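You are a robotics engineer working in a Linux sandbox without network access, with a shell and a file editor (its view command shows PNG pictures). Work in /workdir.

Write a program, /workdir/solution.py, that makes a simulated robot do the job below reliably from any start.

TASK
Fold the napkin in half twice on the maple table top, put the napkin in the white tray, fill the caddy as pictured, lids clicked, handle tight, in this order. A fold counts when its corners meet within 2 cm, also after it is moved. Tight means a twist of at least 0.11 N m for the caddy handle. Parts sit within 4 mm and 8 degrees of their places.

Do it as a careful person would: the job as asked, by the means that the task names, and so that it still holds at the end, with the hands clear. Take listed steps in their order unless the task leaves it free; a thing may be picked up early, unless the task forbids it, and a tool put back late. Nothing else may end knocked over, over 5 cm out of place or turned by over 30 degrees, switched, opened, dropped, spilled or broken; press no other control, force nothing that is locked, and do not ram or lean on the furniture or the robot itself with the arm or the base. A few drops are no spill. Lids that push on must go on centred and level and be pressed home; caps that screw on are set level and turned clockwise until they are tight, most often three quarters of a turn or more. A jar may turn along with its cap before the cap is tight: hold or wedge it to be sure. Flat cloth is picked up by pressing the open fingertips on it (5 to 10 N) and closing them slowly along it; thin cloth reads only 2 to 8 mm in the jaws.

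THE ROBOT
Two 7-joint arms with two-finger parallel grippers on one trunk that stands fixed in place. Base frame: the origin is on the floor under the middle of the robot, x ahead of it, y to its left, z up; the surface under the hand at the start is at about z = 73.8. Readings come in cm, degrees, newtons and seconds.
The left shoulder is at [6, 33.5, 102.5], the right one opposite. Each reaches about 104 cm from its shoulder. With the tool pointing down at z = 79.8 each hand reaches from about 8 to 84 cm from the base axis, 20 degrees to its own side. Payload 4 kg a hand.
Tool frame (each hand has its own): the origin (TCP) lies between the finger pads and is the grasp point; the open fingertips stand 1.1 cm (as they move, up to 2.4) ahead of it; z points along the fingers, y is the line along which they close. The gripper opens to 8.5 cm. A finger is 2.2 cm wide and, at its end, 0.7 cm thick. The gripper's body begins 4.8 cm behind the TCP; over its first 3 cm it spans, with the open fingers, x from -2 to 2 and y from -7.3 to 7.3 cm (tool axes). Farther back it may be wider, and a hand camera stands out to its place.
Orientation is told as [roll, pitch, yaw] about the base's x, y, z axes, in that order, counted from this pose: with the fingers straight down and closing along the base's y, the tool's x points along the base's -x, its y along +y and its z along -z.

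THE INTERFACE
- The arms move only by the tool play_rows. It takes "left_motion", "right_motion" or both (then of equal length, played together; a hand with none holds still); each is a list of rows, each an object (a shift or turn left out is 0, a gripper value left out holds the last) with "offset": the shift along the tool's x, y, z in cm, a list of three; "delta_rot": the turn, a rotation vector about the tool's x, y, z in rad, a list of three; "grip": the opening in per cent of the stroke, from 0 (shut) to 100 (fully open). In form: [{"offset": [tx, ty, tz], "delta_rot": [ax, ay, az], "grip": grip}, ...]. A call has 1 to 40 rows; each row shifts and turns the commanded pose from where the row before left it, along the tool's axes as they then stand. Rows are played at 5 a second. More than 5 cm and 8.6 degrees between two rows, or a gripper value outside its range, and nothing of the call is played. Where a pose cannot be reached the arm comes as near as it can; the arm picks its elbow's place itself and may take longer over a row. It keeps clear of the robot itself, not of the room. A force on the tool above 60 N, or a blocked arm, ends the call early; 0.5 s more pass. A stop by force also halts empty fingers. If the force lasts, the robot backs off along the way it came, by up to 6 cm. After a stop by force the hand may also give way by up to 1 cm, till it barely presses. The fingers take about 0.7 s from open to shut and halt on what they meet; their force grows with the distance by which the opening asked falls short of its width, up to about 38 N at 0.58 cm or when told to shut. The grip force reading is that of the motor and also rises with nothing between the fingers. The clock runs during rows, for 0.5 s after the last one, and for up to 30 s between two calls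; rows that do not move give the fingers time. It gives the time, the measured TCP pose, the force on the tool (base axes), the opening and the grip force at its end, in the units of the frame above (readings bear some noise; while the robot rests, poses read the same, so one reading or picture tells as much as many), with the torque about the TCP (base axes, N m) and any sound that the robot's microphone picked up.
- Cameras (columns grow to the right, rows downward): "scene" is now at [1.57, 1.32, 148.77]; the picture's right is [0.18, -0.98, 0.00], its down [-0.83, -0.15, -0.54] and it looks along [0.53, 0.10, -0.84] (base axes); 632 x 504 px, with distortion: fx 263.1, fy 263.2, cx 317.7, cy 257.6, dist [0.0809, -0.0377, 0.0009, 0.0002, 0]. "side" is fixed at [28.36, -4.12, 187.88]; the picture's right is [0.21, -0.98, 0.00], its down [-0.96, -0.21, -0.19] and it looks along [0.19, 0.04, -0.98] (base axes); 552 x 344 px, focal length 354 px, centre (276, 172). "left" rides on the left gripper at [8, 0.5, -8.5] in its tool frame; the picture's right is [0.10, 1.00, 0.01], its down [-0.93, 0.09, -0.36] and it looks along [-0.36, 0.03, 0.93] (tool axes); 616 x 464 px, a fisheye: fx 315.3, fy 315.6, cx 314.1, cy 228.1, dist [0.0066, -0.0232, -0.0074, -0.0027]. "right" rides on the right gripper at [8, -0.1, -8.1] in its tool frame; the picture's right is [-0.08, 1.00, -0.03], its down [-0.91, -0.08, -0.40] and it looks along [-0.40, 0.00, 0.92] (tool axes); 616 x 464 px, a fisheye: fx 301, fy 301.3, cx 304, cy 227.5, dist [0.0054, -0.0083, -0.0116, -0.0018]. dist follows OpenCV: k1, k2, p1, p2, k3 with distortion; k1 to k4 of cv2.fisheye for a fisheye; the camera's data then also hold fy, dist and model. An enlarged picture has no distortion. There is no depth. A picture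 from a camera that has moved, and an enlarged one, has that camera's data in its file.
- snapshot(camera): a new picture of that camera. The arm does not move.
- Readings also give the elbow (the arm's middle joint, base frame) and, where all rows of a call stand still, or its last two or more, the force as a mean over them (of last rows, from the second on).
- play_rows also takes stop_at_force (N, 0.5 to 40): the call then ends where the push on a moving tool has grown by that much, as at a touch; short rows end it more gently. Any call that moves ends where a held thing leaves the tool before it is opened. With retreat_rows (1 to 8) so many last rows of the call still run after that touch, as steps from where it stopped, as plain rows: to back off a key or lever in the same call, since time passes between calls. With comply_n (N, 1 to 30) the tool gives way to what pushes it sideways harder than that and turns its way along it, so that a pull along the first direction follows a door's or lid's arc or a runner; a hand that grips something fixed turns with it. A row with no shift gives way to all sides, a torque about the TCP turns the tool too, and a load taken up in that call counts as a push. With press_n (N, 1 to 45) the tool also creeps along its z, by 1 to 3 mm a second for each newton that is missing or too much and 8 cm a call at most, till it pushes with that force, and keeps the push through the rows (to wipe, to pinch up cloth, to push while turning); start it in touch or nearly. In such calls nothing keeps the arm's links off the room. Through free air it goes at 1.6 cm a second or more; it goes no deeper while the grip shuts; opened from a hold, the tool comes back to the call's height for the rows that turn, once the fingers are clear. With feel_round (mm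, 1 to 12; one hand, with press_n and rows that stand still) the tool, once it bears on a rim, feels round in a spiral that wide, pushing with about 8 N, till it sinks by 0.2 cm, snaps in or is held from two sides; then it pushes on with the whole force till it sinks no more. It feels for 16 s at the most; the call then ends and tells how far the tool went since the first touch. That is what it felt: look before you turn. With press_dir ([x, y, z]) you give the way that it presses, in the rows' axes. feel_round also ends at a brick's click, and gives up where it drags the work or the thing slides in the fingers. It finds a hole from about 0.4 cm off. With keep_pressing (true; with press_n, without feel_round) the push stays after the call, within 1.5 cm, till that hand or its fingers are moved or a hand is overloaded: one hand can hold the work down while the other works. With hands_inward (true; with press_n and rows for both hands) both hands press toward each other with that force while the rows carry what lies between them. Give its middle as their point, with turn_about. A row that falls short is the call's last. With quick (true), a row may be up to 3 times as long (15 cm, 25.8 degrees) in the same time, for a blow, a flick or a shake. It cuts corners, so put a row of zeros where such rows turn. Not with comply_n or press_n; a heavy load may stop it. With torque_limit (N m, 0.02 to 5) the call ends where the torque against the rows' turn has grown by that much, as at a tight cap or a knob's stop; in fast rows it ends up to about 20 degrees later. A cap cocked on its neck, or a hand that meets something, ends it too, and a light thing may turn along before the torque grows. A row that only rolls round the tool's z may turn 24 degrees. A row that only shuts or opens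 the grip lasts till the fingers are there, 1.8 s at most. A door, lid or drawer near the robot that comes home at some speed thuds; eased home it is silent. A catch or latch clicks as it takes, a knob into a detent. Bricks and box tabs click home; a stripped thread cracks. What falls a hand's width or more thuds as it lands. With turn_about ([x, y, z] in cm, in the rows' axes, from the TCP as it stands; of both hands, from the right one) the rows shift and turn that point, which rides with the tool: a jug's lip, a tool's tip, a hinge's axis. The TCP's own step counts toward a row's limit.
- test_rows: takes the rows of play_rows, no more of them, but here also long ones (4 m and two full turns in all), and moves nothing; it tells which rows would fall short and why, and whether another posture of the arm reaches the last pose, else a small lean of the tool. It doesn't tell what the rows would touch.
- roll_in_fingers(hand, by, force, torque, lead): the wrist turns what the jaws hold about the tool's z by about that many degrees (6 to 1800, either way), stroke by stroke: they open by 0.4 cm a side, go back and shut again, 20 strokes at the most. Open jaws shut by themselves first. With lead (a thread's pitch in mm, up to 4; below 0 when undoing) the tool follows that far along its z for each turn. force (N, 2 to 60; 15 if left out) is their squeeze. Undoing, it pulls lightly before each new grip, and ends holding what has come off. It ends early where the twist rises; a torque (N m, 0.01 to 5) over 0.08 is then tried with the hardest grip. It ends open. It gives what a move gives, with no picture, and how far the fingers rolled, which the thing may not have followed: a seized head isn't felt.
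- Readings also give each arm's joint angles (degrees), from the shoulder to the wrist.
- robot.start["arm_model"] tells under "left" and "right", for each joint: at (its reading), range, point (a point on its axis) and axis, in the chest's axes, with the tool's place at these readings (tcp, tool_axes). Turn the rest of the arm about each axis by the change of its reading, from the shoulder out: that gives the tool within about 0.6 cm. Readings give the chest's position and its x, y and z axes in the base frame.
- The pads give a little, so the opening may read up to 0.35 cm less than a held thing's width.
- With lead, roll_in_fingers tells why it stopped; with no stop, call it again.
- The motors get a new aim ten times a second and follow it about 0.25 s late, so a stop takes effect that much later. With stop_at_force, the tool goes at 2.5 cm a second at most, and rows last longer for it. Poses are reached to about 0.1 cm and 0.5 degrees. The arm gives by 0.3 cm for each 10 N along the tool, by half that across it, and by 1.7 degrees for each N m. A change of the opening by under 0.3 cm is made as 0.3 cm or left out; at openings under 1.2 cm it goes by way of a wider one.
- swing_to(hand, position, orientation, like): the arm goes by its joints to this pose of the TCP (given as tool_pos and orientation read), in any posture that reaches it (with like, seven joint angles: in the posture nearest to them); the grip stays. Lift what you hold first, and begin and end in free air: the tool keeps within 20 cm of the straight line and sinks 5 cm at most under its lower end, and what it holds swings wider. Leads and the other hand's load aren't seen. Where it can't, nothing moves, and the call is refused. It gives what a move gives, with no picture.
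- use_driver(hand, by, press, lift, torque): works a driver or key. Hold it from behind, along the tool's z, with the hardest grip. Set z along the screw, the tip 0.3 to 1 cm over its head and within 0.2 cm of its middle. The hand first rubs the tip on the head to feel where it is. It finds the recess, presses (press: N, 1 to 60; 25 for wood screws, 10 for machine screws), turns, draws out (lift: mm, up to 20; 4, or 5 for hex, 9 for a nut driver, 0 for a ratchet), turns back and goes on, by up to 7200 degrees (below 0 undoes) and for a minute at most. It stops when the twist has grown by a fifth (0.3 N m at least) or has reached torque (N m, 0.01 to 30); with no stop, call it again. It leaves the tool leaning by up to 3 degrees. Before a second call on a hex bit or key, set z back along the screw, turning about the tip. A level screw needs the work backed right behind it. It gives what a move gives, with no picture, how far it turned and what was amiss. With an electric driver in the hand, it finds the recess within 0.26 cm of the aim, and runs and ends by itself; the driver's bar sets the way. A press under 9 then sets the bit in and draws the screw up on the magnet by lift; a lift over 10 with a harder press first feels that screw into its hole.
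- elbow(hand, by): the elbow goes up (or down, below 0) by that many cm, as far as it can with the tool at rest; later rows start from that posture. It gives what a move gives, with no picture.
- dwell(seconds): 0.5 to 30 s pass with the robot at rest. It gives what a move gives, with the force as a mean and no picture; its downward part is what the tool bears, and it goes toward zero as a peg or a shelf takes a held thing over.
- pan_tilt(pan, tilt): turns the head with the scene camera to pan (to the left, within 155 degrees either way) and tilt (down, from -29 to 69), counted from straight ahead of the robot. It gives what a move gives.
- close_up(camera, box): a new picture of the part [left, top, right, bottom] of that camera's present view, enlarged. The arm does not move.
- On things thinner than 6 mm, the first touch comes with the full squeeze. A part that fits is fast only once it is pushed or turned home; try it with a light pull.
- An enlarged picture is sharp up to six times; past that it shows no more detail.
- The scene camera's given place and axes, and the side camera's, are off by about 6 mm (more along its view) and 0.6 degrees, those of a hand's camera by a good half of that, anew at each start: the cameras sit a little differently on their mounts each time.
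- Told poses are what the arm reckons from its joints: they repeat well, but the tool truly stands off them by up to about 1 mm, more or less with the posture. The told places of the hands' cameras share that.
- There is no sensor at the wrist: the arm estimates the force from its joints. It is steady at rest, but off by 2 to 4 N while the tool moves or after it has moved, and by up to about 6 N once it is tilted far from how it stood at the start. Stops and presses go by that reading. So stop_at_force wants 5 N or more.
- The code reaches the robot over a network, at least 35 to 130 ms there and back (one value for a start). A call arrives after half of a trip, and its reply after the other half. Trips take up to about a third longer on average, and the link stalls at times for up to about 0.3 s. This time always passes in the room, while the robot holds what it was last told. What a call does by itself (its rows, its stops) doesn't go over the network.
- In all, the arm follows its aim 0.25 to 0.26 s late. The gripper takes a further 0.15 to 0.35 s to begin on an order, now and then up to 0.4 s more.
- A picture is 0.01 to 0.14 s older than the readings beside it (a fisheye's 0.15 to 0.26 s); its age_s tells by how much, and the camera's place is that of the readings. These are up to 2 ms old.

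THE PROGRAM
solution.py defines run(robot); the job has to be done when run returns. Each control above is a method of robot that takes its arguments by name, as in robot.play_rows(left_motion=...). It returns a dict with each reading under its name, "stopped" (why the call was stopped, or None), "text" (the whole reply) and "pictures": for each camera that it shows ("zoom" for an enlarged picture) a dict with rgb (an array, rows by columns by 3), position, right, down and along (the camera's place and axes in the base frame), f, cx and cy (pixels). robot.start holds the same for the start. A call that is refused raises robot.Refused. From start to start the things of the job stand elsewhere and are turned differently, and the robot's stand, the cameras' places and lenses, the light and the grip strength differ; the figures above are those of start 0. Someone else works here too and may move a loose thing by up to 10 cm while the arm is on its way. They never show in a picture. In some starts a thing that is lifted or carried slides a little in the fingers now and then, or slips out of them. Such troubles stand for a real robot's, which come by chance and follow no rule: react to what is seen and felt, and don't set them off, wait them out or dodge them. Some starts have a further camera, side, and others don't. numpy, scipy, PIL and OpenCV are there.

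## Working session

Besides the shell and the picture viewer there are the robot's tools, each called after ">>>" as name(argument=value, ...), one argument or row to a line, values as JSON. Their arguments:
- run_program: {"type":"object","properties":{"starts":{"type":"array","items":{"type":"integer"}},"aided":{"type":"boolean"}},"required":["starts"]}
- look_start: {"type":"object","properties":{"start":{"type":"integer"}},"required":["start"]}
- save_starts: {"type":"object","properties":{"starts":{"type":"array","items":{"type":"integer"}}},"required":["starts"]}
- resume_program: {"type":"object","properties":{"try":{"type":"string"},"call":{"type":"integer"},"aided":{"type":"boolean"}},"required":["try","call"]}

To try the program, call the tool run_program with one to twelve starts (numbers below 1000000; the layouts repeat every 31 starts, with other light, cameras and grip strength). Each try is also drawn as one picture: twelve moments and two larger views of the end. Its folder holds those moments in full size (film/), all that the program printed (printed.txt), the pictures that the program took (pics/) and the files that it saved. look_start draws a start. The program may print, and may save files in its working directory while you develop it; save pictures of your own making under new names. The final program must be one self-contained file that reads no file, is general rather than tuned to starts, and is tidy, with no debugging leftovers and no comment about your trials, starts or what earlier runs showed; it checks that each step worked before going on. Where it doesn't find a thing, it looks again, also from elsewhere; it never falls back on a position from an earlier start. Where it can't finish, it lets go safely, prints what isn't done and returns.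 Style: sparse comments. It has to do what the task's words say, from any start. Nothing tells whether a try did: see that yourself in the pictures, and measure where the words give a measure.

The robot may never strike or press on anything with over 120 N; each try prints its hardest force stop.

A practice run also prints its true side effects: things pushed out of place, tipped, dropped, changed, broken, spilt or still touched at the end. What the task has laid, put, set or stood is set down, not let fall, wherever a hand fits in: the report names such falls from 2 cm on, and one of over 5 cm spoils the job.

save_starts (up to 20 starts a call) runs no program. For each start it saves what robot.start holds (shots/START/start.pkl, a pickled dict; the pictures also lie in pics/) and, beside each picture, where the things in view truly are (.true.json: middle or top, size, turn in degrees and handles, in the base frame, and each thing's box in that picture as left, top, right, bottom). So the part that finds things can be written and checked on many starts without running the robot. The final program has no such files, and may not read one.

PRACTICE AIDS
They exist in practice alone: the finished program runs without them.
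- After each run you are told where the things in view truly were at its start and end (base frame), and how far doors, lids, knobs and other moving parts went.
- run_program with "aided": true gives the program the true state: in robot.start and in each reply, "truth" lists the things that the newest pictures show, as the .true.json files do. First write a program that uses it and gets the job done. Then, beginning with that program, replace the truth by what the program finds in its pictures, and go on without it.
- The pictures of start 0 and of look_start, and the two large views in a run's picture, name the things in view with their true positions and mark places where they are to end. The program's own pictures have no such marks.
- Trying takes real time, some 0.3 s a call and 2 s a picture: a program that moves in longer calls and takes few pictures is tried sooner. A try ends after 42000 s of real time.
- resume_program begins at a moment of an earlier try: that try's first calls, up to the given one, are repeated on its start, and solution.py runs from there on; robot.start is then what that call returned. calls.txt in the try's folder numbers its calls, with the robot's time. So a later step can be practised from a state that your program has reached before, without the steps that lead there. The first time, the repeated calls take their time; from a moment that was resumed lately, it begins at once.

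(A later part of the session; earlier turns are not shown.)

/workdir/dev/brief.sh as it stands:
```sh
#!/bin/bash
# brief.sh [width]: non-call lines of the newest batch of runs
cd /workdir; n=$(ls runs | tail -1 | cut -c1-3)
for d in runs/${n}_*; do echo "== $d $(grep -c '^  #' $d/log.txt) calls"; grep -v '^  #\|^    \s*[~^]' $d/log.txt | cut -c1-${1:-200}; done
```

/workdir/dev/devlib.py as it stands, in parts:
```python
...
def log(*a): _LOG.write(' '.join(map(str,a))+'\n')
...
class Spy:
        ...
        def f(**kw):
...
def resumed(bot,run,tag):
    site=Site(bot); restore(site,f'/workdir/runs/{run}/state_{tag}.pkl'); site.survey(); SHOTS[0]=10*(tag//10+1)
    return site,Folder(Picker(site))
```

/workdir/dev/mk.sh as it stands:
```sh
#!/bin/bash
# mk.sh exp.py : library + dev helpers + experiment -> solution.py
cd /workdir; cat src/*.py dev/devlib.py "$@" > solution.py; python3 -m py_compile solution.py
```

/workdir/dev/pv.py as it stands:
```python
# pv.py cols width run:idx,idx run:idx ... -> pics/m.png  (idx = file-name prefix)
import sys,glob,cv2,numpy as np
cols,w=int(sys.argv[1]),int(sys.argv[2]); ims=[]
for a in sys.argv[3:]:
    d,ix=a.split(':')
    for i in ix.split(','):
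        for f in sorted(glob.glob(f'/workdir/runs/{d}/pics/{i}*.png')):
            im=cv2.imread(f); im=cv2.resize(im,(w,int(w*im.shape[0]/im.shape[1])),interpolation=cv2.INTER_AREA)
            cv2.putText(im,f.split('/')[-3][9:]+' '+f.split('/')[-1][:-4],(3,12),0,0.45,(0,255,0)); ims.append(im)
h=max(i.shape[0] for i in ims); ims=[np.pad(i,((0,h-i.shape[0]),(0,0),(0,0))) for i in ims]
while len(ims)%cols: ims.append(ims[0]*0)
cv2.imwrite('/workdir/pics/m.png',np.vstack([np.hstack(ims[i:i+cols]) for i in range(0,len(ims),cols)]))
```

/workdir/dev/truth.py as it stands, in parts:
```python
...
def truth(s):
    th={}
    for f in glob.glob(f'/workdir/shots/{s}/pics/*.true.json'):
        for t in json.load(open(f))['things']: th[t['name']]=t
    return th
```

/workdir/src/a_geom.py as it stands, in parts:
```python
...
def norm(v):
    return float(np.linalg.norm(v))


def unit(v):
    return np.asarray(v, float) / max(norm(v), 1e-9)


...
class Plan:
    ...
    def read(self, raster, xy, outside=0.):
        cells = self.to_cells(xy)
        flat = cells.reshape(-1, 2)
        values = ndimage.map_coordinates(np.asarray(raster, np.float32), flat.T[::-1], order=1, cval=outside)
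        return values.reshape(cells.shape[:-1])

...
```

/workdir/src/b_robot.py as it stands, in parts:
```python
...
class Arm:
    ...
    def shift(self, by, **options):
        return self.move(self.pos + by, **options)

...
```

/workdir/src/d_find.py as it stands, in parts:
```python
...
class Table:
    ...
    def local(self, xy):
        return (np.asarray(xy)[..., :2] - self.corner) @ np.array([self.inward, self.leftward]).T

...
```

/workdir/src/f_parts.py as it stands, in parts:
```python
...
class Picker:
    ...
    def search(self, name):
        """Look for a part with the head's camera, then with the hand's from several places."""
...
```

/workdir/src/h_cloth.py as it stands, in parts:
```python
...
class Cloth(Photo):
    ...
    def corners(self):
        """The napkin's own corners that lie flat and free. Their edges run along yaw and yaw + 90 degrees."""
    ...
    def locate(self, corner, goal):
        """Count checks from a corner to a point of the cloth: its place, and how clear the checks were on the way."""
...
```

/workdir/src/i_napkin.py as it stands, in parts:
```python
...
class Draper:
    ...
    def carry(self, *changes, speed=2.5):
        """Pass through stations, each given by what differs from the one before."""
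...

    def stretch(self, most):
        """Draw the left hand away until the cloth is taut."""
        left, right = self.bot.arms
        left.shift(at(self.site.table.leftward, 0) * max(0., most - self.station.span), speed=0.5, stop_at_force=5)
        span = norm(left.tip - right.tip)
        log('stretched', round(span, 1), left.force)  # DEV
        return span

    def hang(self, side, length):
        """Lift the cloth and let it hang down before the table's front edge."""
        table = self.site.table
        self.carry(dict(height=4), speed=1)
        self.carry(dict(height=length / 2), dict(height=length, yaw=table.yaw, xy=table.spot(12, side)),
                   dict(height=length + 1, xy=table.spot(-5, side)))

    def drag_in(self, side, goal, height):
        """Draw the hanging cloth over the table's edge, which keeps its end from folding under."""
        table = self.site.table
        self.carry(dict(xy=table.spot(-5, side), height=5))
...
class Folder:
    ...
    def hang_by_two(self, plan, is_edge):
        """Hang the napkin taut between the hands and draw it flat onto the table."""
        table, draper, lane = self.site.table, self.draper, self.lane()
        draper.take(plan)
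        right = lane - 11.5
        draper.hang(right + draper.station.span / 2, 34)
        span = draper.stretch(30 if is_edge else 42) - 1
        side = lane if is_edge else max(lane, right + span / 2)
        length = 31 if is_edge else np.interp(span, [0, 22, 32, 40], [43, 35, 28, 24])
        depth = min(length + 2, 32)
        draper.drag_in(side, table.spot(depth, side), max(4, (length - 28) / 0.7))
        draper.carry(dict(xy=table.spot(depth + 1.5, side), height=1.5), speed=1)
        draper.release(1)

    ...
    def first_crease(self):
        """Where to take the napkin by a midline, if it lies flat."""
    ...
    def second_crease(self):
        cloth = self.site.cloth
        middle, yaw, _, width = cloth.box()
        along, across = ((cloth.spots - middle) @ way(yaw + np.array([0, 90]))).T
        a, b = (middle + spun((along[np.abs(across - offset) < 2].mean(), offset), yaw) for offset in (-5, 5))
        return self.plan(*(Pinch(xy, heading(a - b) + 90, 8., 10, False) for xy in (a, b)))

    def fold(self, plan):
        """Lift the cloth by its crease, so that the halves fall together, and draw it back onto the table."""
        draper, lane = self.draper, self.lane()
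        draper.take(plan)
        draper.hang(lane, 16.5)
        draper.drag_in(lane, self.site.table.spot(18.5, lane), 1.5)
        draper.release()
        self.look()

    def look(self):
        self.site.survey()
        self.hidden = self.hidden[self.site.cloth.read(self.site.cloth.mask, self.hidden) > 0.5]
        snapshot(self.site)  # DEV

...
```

>>> resume_program(
  try="033_start0",
  call=117,
  aided=true,
)

```text
start 0: the program ran to its end; ended at 308 s after 51 calls; force stops 0; side effects: none; picture: runs/034_start0/film.png
truly, at the start (base frame, cm): napkin middle [58.8, 9.7, 75.5], its own corners [[51.7, 19.1, 73.9], [52.2, 12.8, 74.0], [70.7, -1.1, 73.8], [52.4, 11.7, 75.3]], 29% lying open; maple table top top [65.0, 47.8, 73.8], turned -85.0 degrees; tray top [54.9, 37.4, 74.2], turned -43.0 degrees; sprinkle caddy middle [66.1, -14.7, 75.6], turned 87.0 degrees; pink sprinkle shaker middle [48.4, -32.0, 76.8], turned -78.0 degrees; blue sprinkle shaker middle [49.6, 0.3, 76.8], turned 144.0 degrees; yellow sprinkle shaker middle [64.6, -24.9, 76.8], turned 72.0 degrees; purple sprinkle shaker middle [41.8, -23.1, 76.8], turned -140.0 degrees; pink shaker lid middle [55.4, -6.7, 74.5], turned -41.0 degrees; blue shaker lid middle [52.1, -25.4, 74.5], turned -132.0 degrees; yellow shaker lid middle [50.4, -17.3, 74.5], turned -33.0 degrees; purple shaker lid middle [74.0, -31.8, 74.5], turned -22.0 degrees; caddy handle middle [42.2, -31.2, 75.2], turned -63.0 degrees; white tray middle [54.9, 37.4, 74.8], turned -43.0 degrees
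truly, at the end (base frame, cm): napkin middle [56.0, 6.9, 74.1], its own corners [[40.0, 22.1, 73.8], [42.2, -9.8, 74.5], [67.9, -7.7, 74.7], [61.2, 20.0, 73.9]], 82% lying open; maple table top top [65.0, 47.8, 73.8], turned -85.0 degrees; tray top [54.9, 37.4, 74.2], turned -43.0 degrees; sprinkle caddy middle [66.1, -14.7, 75.6], turned 87.0 degrees; pink sprinkle shaker middle [48.4, -32.0, 76.8], turned -78.0 degrees; blue sprinkle shaker middle [58.5, -29.9, 76.8], turned 114.0 degrees; yellow sprinkle shaker middle [64.6, -24.9, 76.8], turned 72.0 degrees; purple sprinkle shaker middle [41.8, -23.1, 76.8], turned -140.0 degrees; pink shaker lid middle [43.3, -16.3, 74.5], turned -31.0 degrees; blue shaker lid middle [52.1, -25.4, 74.5], turned -132.0 degrees; yellow shaker lid middle [50.4, -17.3, 74.5], turned -33.0 degrees; purple shaker lid middle [74.0, -31.8, 74.5], turned -22.0 degrees; caddy handle middle [42.2, -31.2, 75.2], turned -63.0 degrees; white pack middle [39.8, 54.5, 74.8], turned -83.0 degrees; pink pack middle [41.4, 66.6, 74.8], turned -83.0 degrees; blue pack middle [50.0, 59.4, 74.8], turned -77.0 degrees
truly, parts that move: pink pretzel box left front ear turns from 90 (shut) to 0 (open) degrees: -0 at the start, -0 to -0 on the way, -0 at the end
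```

```bash
cd /workdir && dev/brief.sh; ls runs/034_start0/pics | grep png | tr '\n' ' '; cat > dev/tail.py <<'E'
# tail.py cols width pattern... : pictures of the newest batch whose names match
import sys,glob,re,os
ds=sorted(os.listdir('/workdir/runs')); ds=[d for d in ds if d[:3]==ds[-1][:3]]
args=[]
for d in ds:
    fs=[f[:-4] for f in sorted(os.listdir(f'/workdir/runs/{d}/pics')) if f.endswith('png') and re.search(sys.argv[3],f)]
    if fs: args.append(d+':'+','.join(fs))
os.system(f'python3 /workdir/dev/pv.py {sys.argv[1]} {sys.argv[2]} '+' '.join(args))
E
python3 dev/tail.py 3 480 'left|right|^9'
```

```text
== runs/034_start0 51 calls
pinched 2 [('left', 0.2), ('right', 0.2)]
span 19.681853620173424
span 18.42 T 0.1 L 0.7 0.2 0.2
span 18.74 T 0.1 L 0.8 0.2 0.2
span 19.04 T 0.1 L -0.0 0.2 0.2
span 19.28 T 0.1 L -0.4 0.2 0.2
span 19.65 T 0.2 L 1.2 0.2 0.2
span 19.84 T 1.4 L 1.4 0.2 0.2
span 20.10 T 3.3 L 2.5 0.2 0.2
span 20.17 T 4.5 L 3.5 0.2 0.2
span 20.28 T 6.9 L 7.6 0.2 0.23
span 20.23 T 5.9
span 20.15 T 4.6
span 20.09 T 3.3
span 20.02 T 2.5
span 19.89 T 1.4
NAP 10 call 168 7.2,60.5,0.0 6.5,28.6,0.7 32.3,28.3,0.9 28.1,56.5,0.1 open 0.82 near [21.3 25.8 25.8 21.3] spread 40.8 box 32.2 30.1
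143_zoom.png 144_scene.png 145_scene.png 146_zoom.png 147_zoom.png 148_zoom.png 149_zoom.png 150_zoom.png 151_zoom.png 152_zoom.png 153_zoom.png 183_left.png 184_right.png 185_zoom.png 190_scene.png 191_zoom.png 192_zoom.png 193_zoom.png 194_zoom.png 195_zoom.png 196_zoom.png 197_zoom.png 198_zoom.png 910.png 
```

View /workdir/pics/m.png

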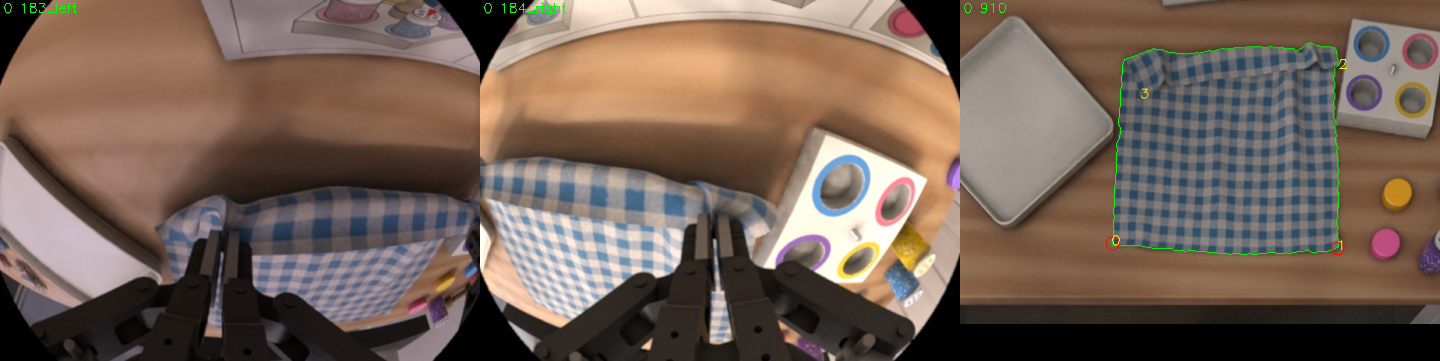

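```bash
cd /workdir && python3 - <<'E'
p='/workdir/src/i_napkin.py'; s=open(p).read()
a=s.index('    def stretch(self, most)'); b=s.index('    def hang(self')
s=s[:a]+'''    def stretch(self, most):
        """Draw the left hand away until the resting right hand feels the cloth pull."""
        left, right = self.bot.arms
        apart, rest = unit(left.tip - right.tip), right.force
        for _ in range(10):
            pull, left_over = (right.force - rest) @ apart, most - norm(left.tip - right.tip)
            if pull > 0.6 or left_over < 0.2:
                break
            if left_over > 3:
                left.shift(apart * left_over, speed=0.3, stop_at_force=5)
            else:
                left.shift(apart * 0.3)
        log('stretched %.1f -> %.1f pull %.1f' % (self.station.span, norm(left.tip - right.tip), pull), _)  # DEV
        if pull > 2:
            left.shift(apart * (1 - pull) / 12)
        self.station = self.station._replace(xy=(left.tip + right.tip)[:2] / 2, span=norm(left.tip - right.tip))

'''+s[b:]
s=s.replace("self.carry(dict(height=4), speed=1)","self.carry(dict(height=4, span=max(0, self.station.span - 0.3)), speed=1)")
s=s.replace('''        span = draper.stretch(30 if is_edge else 42) - 1
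''','''        draper.stretch(42)
        span = draper.station.span
''')
s=s.replace('''        draper.hang(lane, 16.5)
''','''        draper.hang(lane, 16.5)
        draper.stretch(draper.station.span + 2.5)
        hanging(self.site)  # DEV
''')
open(p,'w').write(s)
E
cat >> dev/devlib.py <<'E'
def hanging(site,tag='HANG'):
    if not SPY.truth: return
    b=site.bot; b.look('right'); tb=site.table; m=(b.left.tip+b.right.tip)/2
    log(tag,' '.join('%.1f,%.1f,%.1f'%(*(tb.local(p)-tb.local(m)),p[2]-m[2]) for p in np.array(SPY.truth['napkin']['own_corners'])))
E
cat > dev/t4.py <<'E'
@guarded
def run(bot):
    site,F=resumed(bot,'034_start0',10); c=site.cloth
    for k in c.corners(): log([(site.table.local(p).round(2),round(q,2)) for p,q in [c.locate(k,np.array(g)) for g in ((16,4),(4,16),(28,16),(16,28))]])
    F.fold(F.first_crease()); F.fold(F.second_crease())
E
dev/mk.sh dev/t4.py
```

```text
(no output)
```

>>> resume_program(
  try="034_start0",
  call=168,
  aided=true,
)

```text
start 0: the program ran to its end; ended at 420 s after 62 calls; force stops 0; side effects: none; picture: runs/035_start0/film.png
truly, at the start (base frame, cm): napkin middle [58.8, 9.7, 75.5], its own corners [[51.7, 19.1, 73.9], [52.2, 12.8, 74.0], [70.7, -1.1, 73.8], [52.4, 11.7, 75.3]], 29% lying open; maple table top top [65.0, 47.8, 73.8], turned -85.0 degrees; tray top [54.9, 37.4, 74.2], turned -43.0 degrees; sprinkle caddy middle [66.1, -14.7, 75.6], turned 87.0 degrees; pink sprinkle shaker middle [48.4, -32.0, 76.8], turned -78.0 degrees; blue sprinkle shaker middle [49.6, 0.3, 76.8], turned 144.0 degrees; yellow sprinkle shaker middle [64.6, -24.9, 76.8], turned 72.0 degrees; purple sprinkle shaker middle [41.8, -23.1, 76.8], turned -140.0 degrees; pink shaker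 lid middle [55.4, -6.7, 74.5], turned -41.0 degrees; blue shaker lid middle [52.1, -25.4, 74.5], turned -132.0 degrees; yellow shaker lid middle [50.4, -17.3, 74.5], turned -33.0 degrees; purple shaker lid middle [74.0, -31.8, 74.5], turned -22.0 degrees; caddy handle middle [42.2, -31.2, 75.2], turned -63.0 degrees; white tray middle [54.9, 37.4, 74.8], turned -43.0 degrees
truly, at the end (base frame, cm): napkin middle [47.7, 4.9, 74.1], its own corners [[41.4, -4.1, 74.0], [41.5, -2.9, 73.8], [39.8, -2.9, 73.8], [41.2, -4.0, 74.0]], 26% lying open; maple table top top [65.0, 47.8, 73.8], turned -85.0 degrees; tray top [54.9, 37.4, 74.2], turned -43.0 degrees; sprinkle caddy middle [66.1, -14.7, 75.6], turned 87.0 degrees; pink sprinkle shaker middle [48.4, -32.0, 76.8], turned -78.0 degrees; blue sprinkle shaker middle [58.5, -29.9, 76.8], turned 114.0 degrees; yellow sprinkle shaker middle [64.6, -24.9, 76.8], turned 72.0 degrees; purple sprinkle shaker middle [41.8, -23.1, 76.8], turned -140.0 degrees; pink shaker lid middle [43.3, -16.3, 74.5], turned -31.0 degrees; blue shaker lid middle [52.1, -25.4, 74.5], turned -132.0 degrees; yellow shaker lid middle [50.4, -17.3, 74.5], turned -33.0 degrees; purple shaker lid middle [74.0, -31.8, 74.5], turned -22.0 degrees; caddy handle middle [42.2, -31.2, 75.2], turned -63.0 degrees; white pack middle [39.8, 54.5, 74.8], turned -83.0 degrees; pink pack middle [41.4, 66.6, 74.8], turned -83.0 degrees; pink pretzel box left front ear middle [37.6, 80.3, 73.9], turned to -0.0 degrees (shut 90.0, open 0.0)
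truly, parts that move: pink pretzel box left front ear turns from 90 (shut) to 0 (open) degrees: -0 at the start, -0 to -0 on the way, -0 at the end
```

```bash
cd /workdir && dev/brief.sh; python3 dev/tail.py 4 440 'left|right|^9'
```

```text
== runs/035_start0 62 calls
[(array([10.35, 44.36]), np.float64(1.01)), (array([23.25, 55.5 ]), np.float64(1.0)), (array([22.54, 32.74]), np.float64(0.82)), (array([35.94, 42.76]), np.float64(0.11))]
[(array([22.52, 32.73]), np.float64(0.94)), (array([10.34, 44.36]), np.float64(0.98)), (array([36.63, 43.17]), np.float64(0.04)), (array([23.24, 55.49]), np.float64(0.93))]
creases [13, 27, -24, -12, -14, -2, -26, -16, -10, 0, 23, 36]
pinched 9 [('left', 0.2), ('right', 0.17)]
stretched 22.2 -> 23.7 pull 0.7 5
HANG 1.4,15.8,-14.6 -0.0,-15.8,-14.5 1.0,-13.6,-13.8 2.5,14.1,-14.7
NAP 20 call 206 4.3,59.7,0.1 4.1,27.8,0.7 4.2,27.4,0.8 4.1,59.4,0.0 open 0.5 near [0.4 0.4 0.4 0.4] spread 32.3 box 32.6 17.0
pinched 51 [('left', 0.75), ('right', 0.29)]
carried [(0.9, 0), (0.8, 0)]
stretched 8.6 -> 8.9 pull 0.8 1
HANG -1.5,-8.3,-12.9 0.7,-7.1,-12.8 0.6,-7.4,-14.5 -0.2,-8.2,-13.4
NAP 21 call 230 6.2,34.3,0.2 6.4,35.5,0.0 4.7,35.7,0.0 6.0,34.4,0.2 open 0.26 near [0.2 1.2 1.7 0.2] spread 2.0 box 18.2 17.5
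```

View /workdir/pics/m.png

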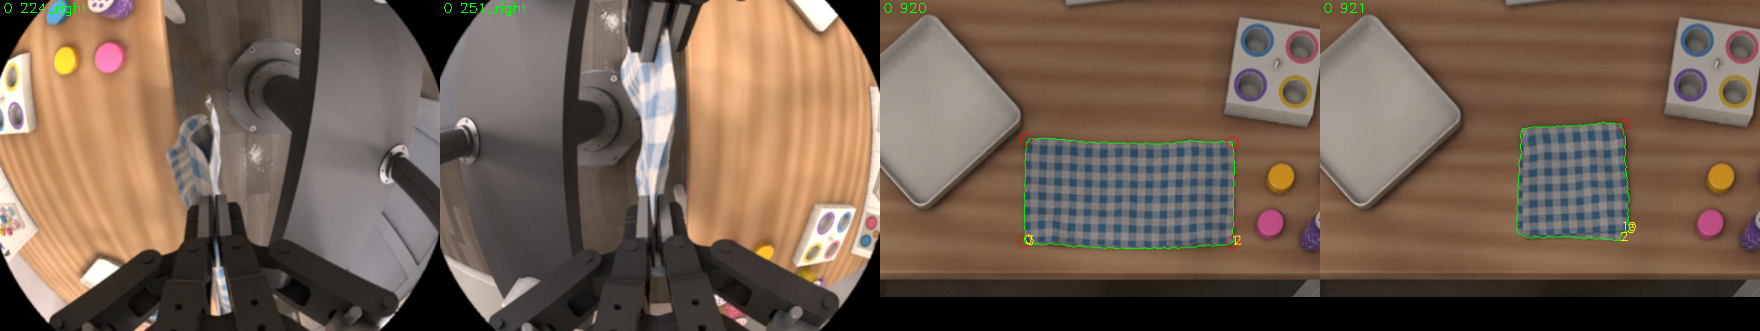

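```bash
cd /workdir && ls && wc -l src/*.py dev/*.py
```

```text
__pycache__
dev
pics
runs
shots
solution.py
src
start0
   178 src/a_geom.py
   176 src/b_robot.py
   163 src/c_sight.py
   227 src/d_find.py
   307 src/e_site.py
   202 src/f_parts.py
   242 src/g_caddy.py
   116 src/h_cloth.py
   334 src/i_napkin.py
    34 dev/base0.py
    12 dev/c1.py
    24 dev/c2.py
    37 dev/c3.py
    19 dev/c4.py
    26 dev/c5.py
    11 dev/calls.py
    85 dev/cloth0.py
    27 dev/d1.py
    92 dev/devlib.py
    27 dev/e1.py
    26 dev/e10.py
    15 dev/e11.py
    16 dev/e12.py
    18 dev/e13.py
    22 dev/e14.py
    19 dev/e2.py
    12 dev/e3.py
    19 dev/e4.py
    17 dev/e5.py
    17 dev/e6.py
    22 dev/e7.py
    18 dev/e8.py
    24 dev/e9.py
    17 dev/mont.py
    14 dev/n1.py
    14 dev/n2.py
    21 dev/n3.py
    22 dev/off.py
    19 dev/p1.py
    13 dev/p2.py
    11 dev/p3.py
    19 dev/p4.py
    12 dev/pv.py
    42 dev/space.py
     8 dev/t1.py
     9 dev/t2.py
     6 dev/t3.py
     5 dev/t4.py
     8 dev/tail.py
     6 dev/truth.py
  2830 total
```

```bash
cd /workdir && cat src/a_geom.py src/b_robot.py
```

```text
"""Fold the napkin twice, lay it in the tray, then assemble the sprinkle caddy."""
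import collections
import copy
import itertools
import re

import cv2
import numpy as np
from scipy import ndimage, optimize
from scipy.spatial.transform import Rotation

UP = np.array([0., 0., 1.])
TOOL_DOWN = np.diag([-1., 1., -1.])


class Trouble(Exception):
    """A step did not work out."""


def norm(v):
    return float(np.linalg.norm(v))


def unit(v):
    return np.asarray(v, float) / max(norm(v), 1e-9)


def wrap(angle, period=360.):
    return (angle + period / 2) % period - period / 2


def heading(v):
    return float(np.degrees(np.arctan2(v[1], v[0])))


def way(angle):
    return np.array([np.cos(np.radians(angle)), np.sin(np.radians(angle))])


def spun(offset, yaw):
    return offset[0] * way(yaw) + offset[1] * way(yaw + 90)


def perp(v):
    return np.array([-v[1], v[0]])


def at(xy, z):
    return np.array([xy[0], xy[1], z], float)


def turn(axis, angle):
    return Rotation.from_rotvec(unit(axis) * np.radians(angle)).as_matrix()


def rotvec(R):
    return Rotation.from_matrix(R).as_rotvec()


def angle_between(Ra, Rb):
    return float(np.degrees(norm(rotvec(Ra.T @ Rb))))


def tool(yaw, lean=(0., 0.)):
    """Tool axes: turned by yaw, then the fingers swung from straight down toward lean (degrees)."""
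    swing = Rotation.from_rotvec(np.radians(lean) @ [[0, -1, 0], [1, 0, 0]])
    return (swing * Rotation.from_rotvec(np.multiply.outer(np.radians(yaw), UP))).as_matrix() @ TOOL_DOWN


def yaw_and_lean(R):
    lean = unit(R[:2, 2]) * np.degrees(np.arccos(np.clip(-R[2, 2], -1, 1)))
    upright = turn([lean[1], -lean[0], 0.], -norm(lean)) @ R
    return heading(-upright[:, 0]), lean


def tip_reach(gap):
    """How far the fingertips stand ahead of the TCP at this opening."""
    return float(np.interp(gap, [0, 2.1, 3.2, 4.2, 5.3, 6.4, 8.5], [2.35, 2.34, 2.28, 2.18, 1.98, 1.71, 1.05]))


class View:
    """A picture with its camera model."""

    def __init__(self, picture):
        self.rgb = np.ascontiguousarray(picture['rgb'])
        self.eye = np.array(picture['position'], float)
        u, _, vt = np.linalg.svd(np.array([picture['right'], picture['down'], picture['along']], float))
        self.axes = u @ vt
        self.focal = np.array([picture['f'], picture.get('fy', picture['f'])], float)
        self.centre = np.array([picture['cx'], picture['cy']], float) - 0.5
        self.model = picture.get('model')
        self.dist = picture.get('dist')
        self.size = np.array(self.rgb.shape[1::-1])
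        self.white = self.wood = 0j

    def remounted(self, error, frame):
        """The same picture from a camera shifted (cm) and turned (degrees) along the rows of frame."""
        view = copy.copy(self)
        view.eye = self.eye + error[:3] @ frame
        view.axes = self.axes @ Rotation.from_rotvec(np.radians(error[3:]) @ frame).as_matrix().T
        return view

    def _bend(self, theta):
        return theta * (1 + sum(k * theta ** (2 * i + 2) for i, k in enumerate(self.dist)))

    def project(self, points):
        c = (np.asarray(points, float) - self.eye) @ self.axes.T
        if self.model == 'fisheye':
            r = np.maximum(np.hypot(c[..., 0], c[..., 1]), 1e-9)
            theta = np.arctan2(r, c[..., 2])
            xy = c[..., :2] * (np.where(theta < 1.05, self._bend(theta), 9.) / r)[..., None]
        else:
            xy = c[..., :2] / np.maximum(c[..., 2:], 1e-3)
            if self.dist is not None:
                k1, k2, p1, p2, k3 = self.dist
                x, y = xy[..., 0], xy[..., 1]
                r2 = np.minimum(x * x + y * y, 2.4)
                gain = 1 + k1 * r2 + k2 * r2 ** 2 + k3 * r2 ** 3
                xy = np.stack([x * gain + 2 * p1 * x * y + p2 * (r2 + 2 * x * x),
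                               y * gain + p1 * (r2 + 2 * y * y) + 2 * p2 * x * y], -1)
        return xy * self.focal + self.centre

    def rays(self, pixels):
        xy = (np.asarray(pixels, float) - self.centre) / self.focal
        if self.model == 'fisheye':
            r = np.maximum(np.linalg.norm(xy, axis=-1, keepdims=True), 1e-9)
            table = np.linspace(0, 1.15, 300)
            xy = xy / r * np.tan(np.interp(r, self._bend(table), table))
        elif self.dist is not None:
            xy = cv2.undistortPoints(xy.reshape(-1, 1, 2), np.eye(3), np.array(self.dist, float)).reshape(xy.shape)
        d = np.concatenate([xy, np.ones_like(xy[..., :1])], -1) @ self.axes
        return d / np.linalg.norm(d, axis=-1, keepdims=True)

    def on_plane(self, pixels, z):
        d = self.rays(pixels)
        return self.eye[:2] + d[..., :2] * (z - self.eye[2]) / np.minimum(d[..., 2:], -1e-3)

    def sees(self, points, margin=0):
        px = self.project(points)
        return np.all((px >= margin) & (px <= self.size - 1 - margin), axis=-1)

    def sample(self, points):
        """The picture's values at an array of points; zero outside the picture."""
        px = np.clip(self.project(points), -9, 9999).astype(np.float32)
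        flat = px.ndim == 2
        px = px[None] if flat else px
        values = cv2.remap(self.rgb, px[..., 0], px[..., 1], cv2.INTER_LINEAR)
        return values[0] if flat else values


class Plan:
    """A square raster of the table seen from above: columns run along x, rows along y."""

    def __init__(self, middle, half, cell):
        self.cell = cell
        self.n = int(round(2 * half / cell)) + 1
        self.origin = np.asarray(middle, float)[:2] - half
        steps = np.arange(self.n) * cell
        self.xy = np.stack(np.meshgrid(steps, steps), -1) + self.origin

    def points(self, z):
        return np.dstack([self.xy, np.broadcast_to(z, self.xy.shape[:2])])

    def to_xy(self, cells):
        return np.asarray(cells, float) * self.cell + self.origin

    def to_cells(self, xy):
        return (np.asarray(xy, float)[..., :2] - self.origin) / self.cell

    def read(self, raster, xy, outside=0.):
        cells = self.to_cells(xy)
        flat = cells.reshape(-1, 2)
        values = ndimage.map_coordinates(np.asarray(raster, np.float32), flat.T[::-1], order=1, cval=outside)
        return values.reshape(cells.shape[:-1])

    def disc(self, radius):
        k = 2 * max(1, int(round(radius / self.cell))) + 1
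        return cv2.getStructuringElement(cv2.MORPH_ELLIPSE, (k, k))


STROKE = 8.5
WRIST = 30.95
STRETCH = 72.


class Arm:
    """Readings and kinematics of one arm."""

    def __init__(self, bot, name, model):
        self.bot, self.name = bot, name
        self.side = 1 if name == 'left' else -1
        pivots = np.array(model['point']) + bot.state['chest position']
        self.shoulder = at(pivots[0], pivots[1][2])

    def reading(self, key):
        return np.array(self.bot.state[f'{self.name}_{key}'], float)

    pos = property(lambda self: self.reading('tool_pos'))
    joints = property(lambda self: self.reading('joint angles'))
    force = property(lambda self: self.reading('force'))
    gap = property(lambda self: float(self.reading('finger_gap')))
    tip = property(lambda self: self.pos + self.axes[:, 2] * tip_reach(self.gap))
    other = property(lambda self: self.bot.right if self.side > 0 else self.bot.left)

    @property
    def axes(self):
        return Rotation.from_euler('xyz', self.reading('orientation'), degrees=True).as_matrix() @ TOOL_DOWN

    def stretch(self, pos, R):
        return norm(pos - WRIST * R[:, 2] - self.shoulder)

    def bearing(self, pos, R=TOOL_DOWN):
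        return heading(at(pos, 0) - WRIST * R[:, 2] - self.shoulder)

    def roll_of(self, pos, R):
        """The wrist's roll at a pose, roughly; its stops lie near +-175 degrees."""
        return wrap(yaw_and_lean(R)[0] - self.bearing(pos, R) - self.side * 174)

    def strain(self, pos, axes, yaws):
        """How awkward each of many poses is for the arm."""
        wrists = pos - WRIST * axes[..., 2] - self.shoulder
        stretch = np.linalg.norm(wrists, axis=-1)
        roll = np.abs(wrap(yaws - np.degrees(np.arctan2(wrists[..., 1], wrists[..., 0])) - self.side * 174))
        return (5 * np.maximum(0, stretch - 70) + 60 * np.maximum(0, stretch - STRETCH)
                + 8 * np.maximum(0, 32 - stretch) + 2 * np.maximum(0, roll - 130) + 0.03 * roll)

    def within_reach(self, pos, R):
        """The nearest pose on the same level that the arm reaches."""
        wrist = pos - WRIST * R[:, 2] - self.shoulder
        far = norm(wrist[:2])
        return pos - at(unit(wrist[:2]) * max(0., far - np.sqrt(STRETCH ** 2 - wrist[2] ** 2)), 0)

    def path(self, pos, R=None, start=None, speed=4.5, rows=None):
        """Poses on a straight line, the wrist rolling the way round that its stops allow."""
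        p0, R0 = start or (self.pos, self.axes)
        pos, R = np.asarray(pos, float), R0 if R is None else R
        (yaw0, lean0), (yaw1, lean1) = yaw_and_lean(R0), yaw_and_lean(R)
        roll0 = self.roll_of(p0, R0)
        if angle_between(R0, self.axes) < 20:
            roll0 += 360 * round((-self.side * self.joints[6] - roll0) / 360)
        swung = wrap(self.bearing(pos, R) - self.bearing(p0, R0))
        sweep = wrap(yaw1 - yaw0)
        roll1 = roll0 + sweep - swung
        if abs(roll1) > 180 and abs(sweep) > 2:
            sweep -= 360 * np.sign(roll1)
        swing = norm(lean1 - lean0)
        least = int(np.ceil(max(1, norm(pos - p0) / speed, np.hypot(abs(sweep) + 0.4 * swing, swing) / 8)))
        n = max(least, rows or 0)
        return [(p0 + (pos - p0) * s, tool(yaw0 + sweep * s, lean0 + (lean1 - lean0) * s))
                for s in np.arange(1, n + 1) / n]

    def rows(self, poses, gaps=None):
        p0, R0 = self.pos, self.axes
        rows = []
        for i, (p, R) in enumerate(poses):
            rows.append({'offset': (R0.T @ (p - p0)).tolist(), 'delta_rot': rotvec(R0.T @ R).tolist()})
            if gaps is not None:
                rows[-1]['grip'] = float(np.clip(100 * np.broadcast_to(gaps, len(poses))[i] / STROKE, 0, 100))
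            p0, R0 = p, R
        return rows

    def play(self, rows, **options):
        return self.bot.play({self: rows}, **options)

    def move(self, pos, R=None, gap=None, speed=4.5, settle=0, **options):
        poses = self.path(pos, R, speed=speed)
        return self.play(self.rows(poses + poses[-1:] * settle, gap), **options)

    def shift(self, by, **options):
        return self.move(self.pos + by, **options)

    def grip(self, gap):
        return self.play([{'grip': float(np.clip(100 * gap / STROKE, 0, 100))}])

    def swing(self, pos, R, **options):
        angles = Rotation.from_matrix(R @ TOOL_DOWN).as_euler('xyz', degrees=True)
        return self.bot.call('swing_to', hand=self.name, position=np.asarray(pos, float).tolist(),
                             orientation=angles.tolist(), **options)


class Bot:
    """The robot's controls with its latest readings."""

    def __init__(self, robot):
        self.robot = robot
        self.state = dict(robot.start)
        self.left, self.right = self.arms = [Arm(self, n, robot.start['arm_model'][n]) for n in ('left', 'right')]
        self.views = {name: View(p) for name, p in robot.start['pictures'].items()}
        self.mounts = {a.name: (a.axes.T @ (self.views[a.name].eye - a.pos), self.views[a.name].axes @ a.axes)
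                       for a in self.arms}
        self.errors = {camera: np.zeros(6) for camera in self.views}
        self.whites = {camera: 0j for camera in self.views}
        self.wood = 0j
        self.clicks = 0

    def call(self, control, **arguments):
        reply = getattr(self.robot, control)(**arguments)
        self.state.update(reply)
        self.clicks += bool(re.search(r'heard.*(snap|click)', reply.get('text') or ''))
        return reply

    def play(self, motions, **options):
        """Play rows of one or both arms; gives why they were stopped, or None."""
        count = max(len(rows) for rows in motions.values())
        for first in range(0, count, 40):
            parts = {f'{arm.name}_motion': (rows + [{}] * (count - len(rows)))[first:first + 40]
                     for arm, rows in motions.items()}
            stopped = self.call('play_rows', **parts, **options)['stopped']
            if stopped:
                return stopped
        return None

    def move_both(self, goals, speed=4.5, gap=None, **options):
        n = max(len(arm.path(*goal, speed=speed)) for arm, goal in goals.items())
        return self.play({arm: arm.rows(arm.path(*goal, rows=n), gap) for arm, goal in goals.items()}, **options)

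    def wait(self, seconds):
        self.call('dwell', seconds=seconds)

    def look(self, camera):
        self.views[camera] = View(self.call('snapshot', camera=camera)['pictures'][camera])
        return self.corrected(camera, self.views[camera])

    def corrected(self, camera, view):
        view = view.remounted(self.errors[camera], self.lens(camera).axes)
        view.white, view.wood = self.whites[camera], self.wood
        return view

    def lens(self, camera):
        """The camera's present geometry as told, without taking a picture."""
        view = copy.copy(self.views[camera])
        if camera in self.mounts:
            arm = getattr(self, camera)
            view.eye, view.axes = arm.pos + arm.axes @ self.mounts[camera][0], self.mounts[camera][1] @ arm.axes.T
        return view

    def enlarge(self, camera, middle, share):
        size = self.views[camera].size
        half = size * share / 2
        middle = np.clip(middle, half, size - half)
        box = [int(round(v)) for v in (*(middle - half), *(middle + half))]
        return self.corrected(camera, View(self.call('close_up', camera=camera, box=box)['pictures']['zoom']))

    def zoom(self, camera, point, radius):
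        lens = self.lens(camera)
        offset = np.asarray(point) - lens.eye
        depth = norm(offset) if camera in self.mounts else (offset @ lens.axes[2]) ** 2 / norm(offset)
        share = np.clip(2 * lens.focal[0] * np.arctan(radius / depth) / lens.size[1], 1 / 6, 0.9)
        return self.enlarge(camera, lens.project(point), share)

    def panorama(self):
        whole, share = self.look('scene'), 0.27
        middles = np.array(list(itertools.product((-1.5, -0.5, 0.5, 1.5), (0.5, -0.5)))) * 0.88 * share * whole.size
        return stitch(whole, [self.enlarge('scene', whole.centre + middle, share) for middle in middles])
```

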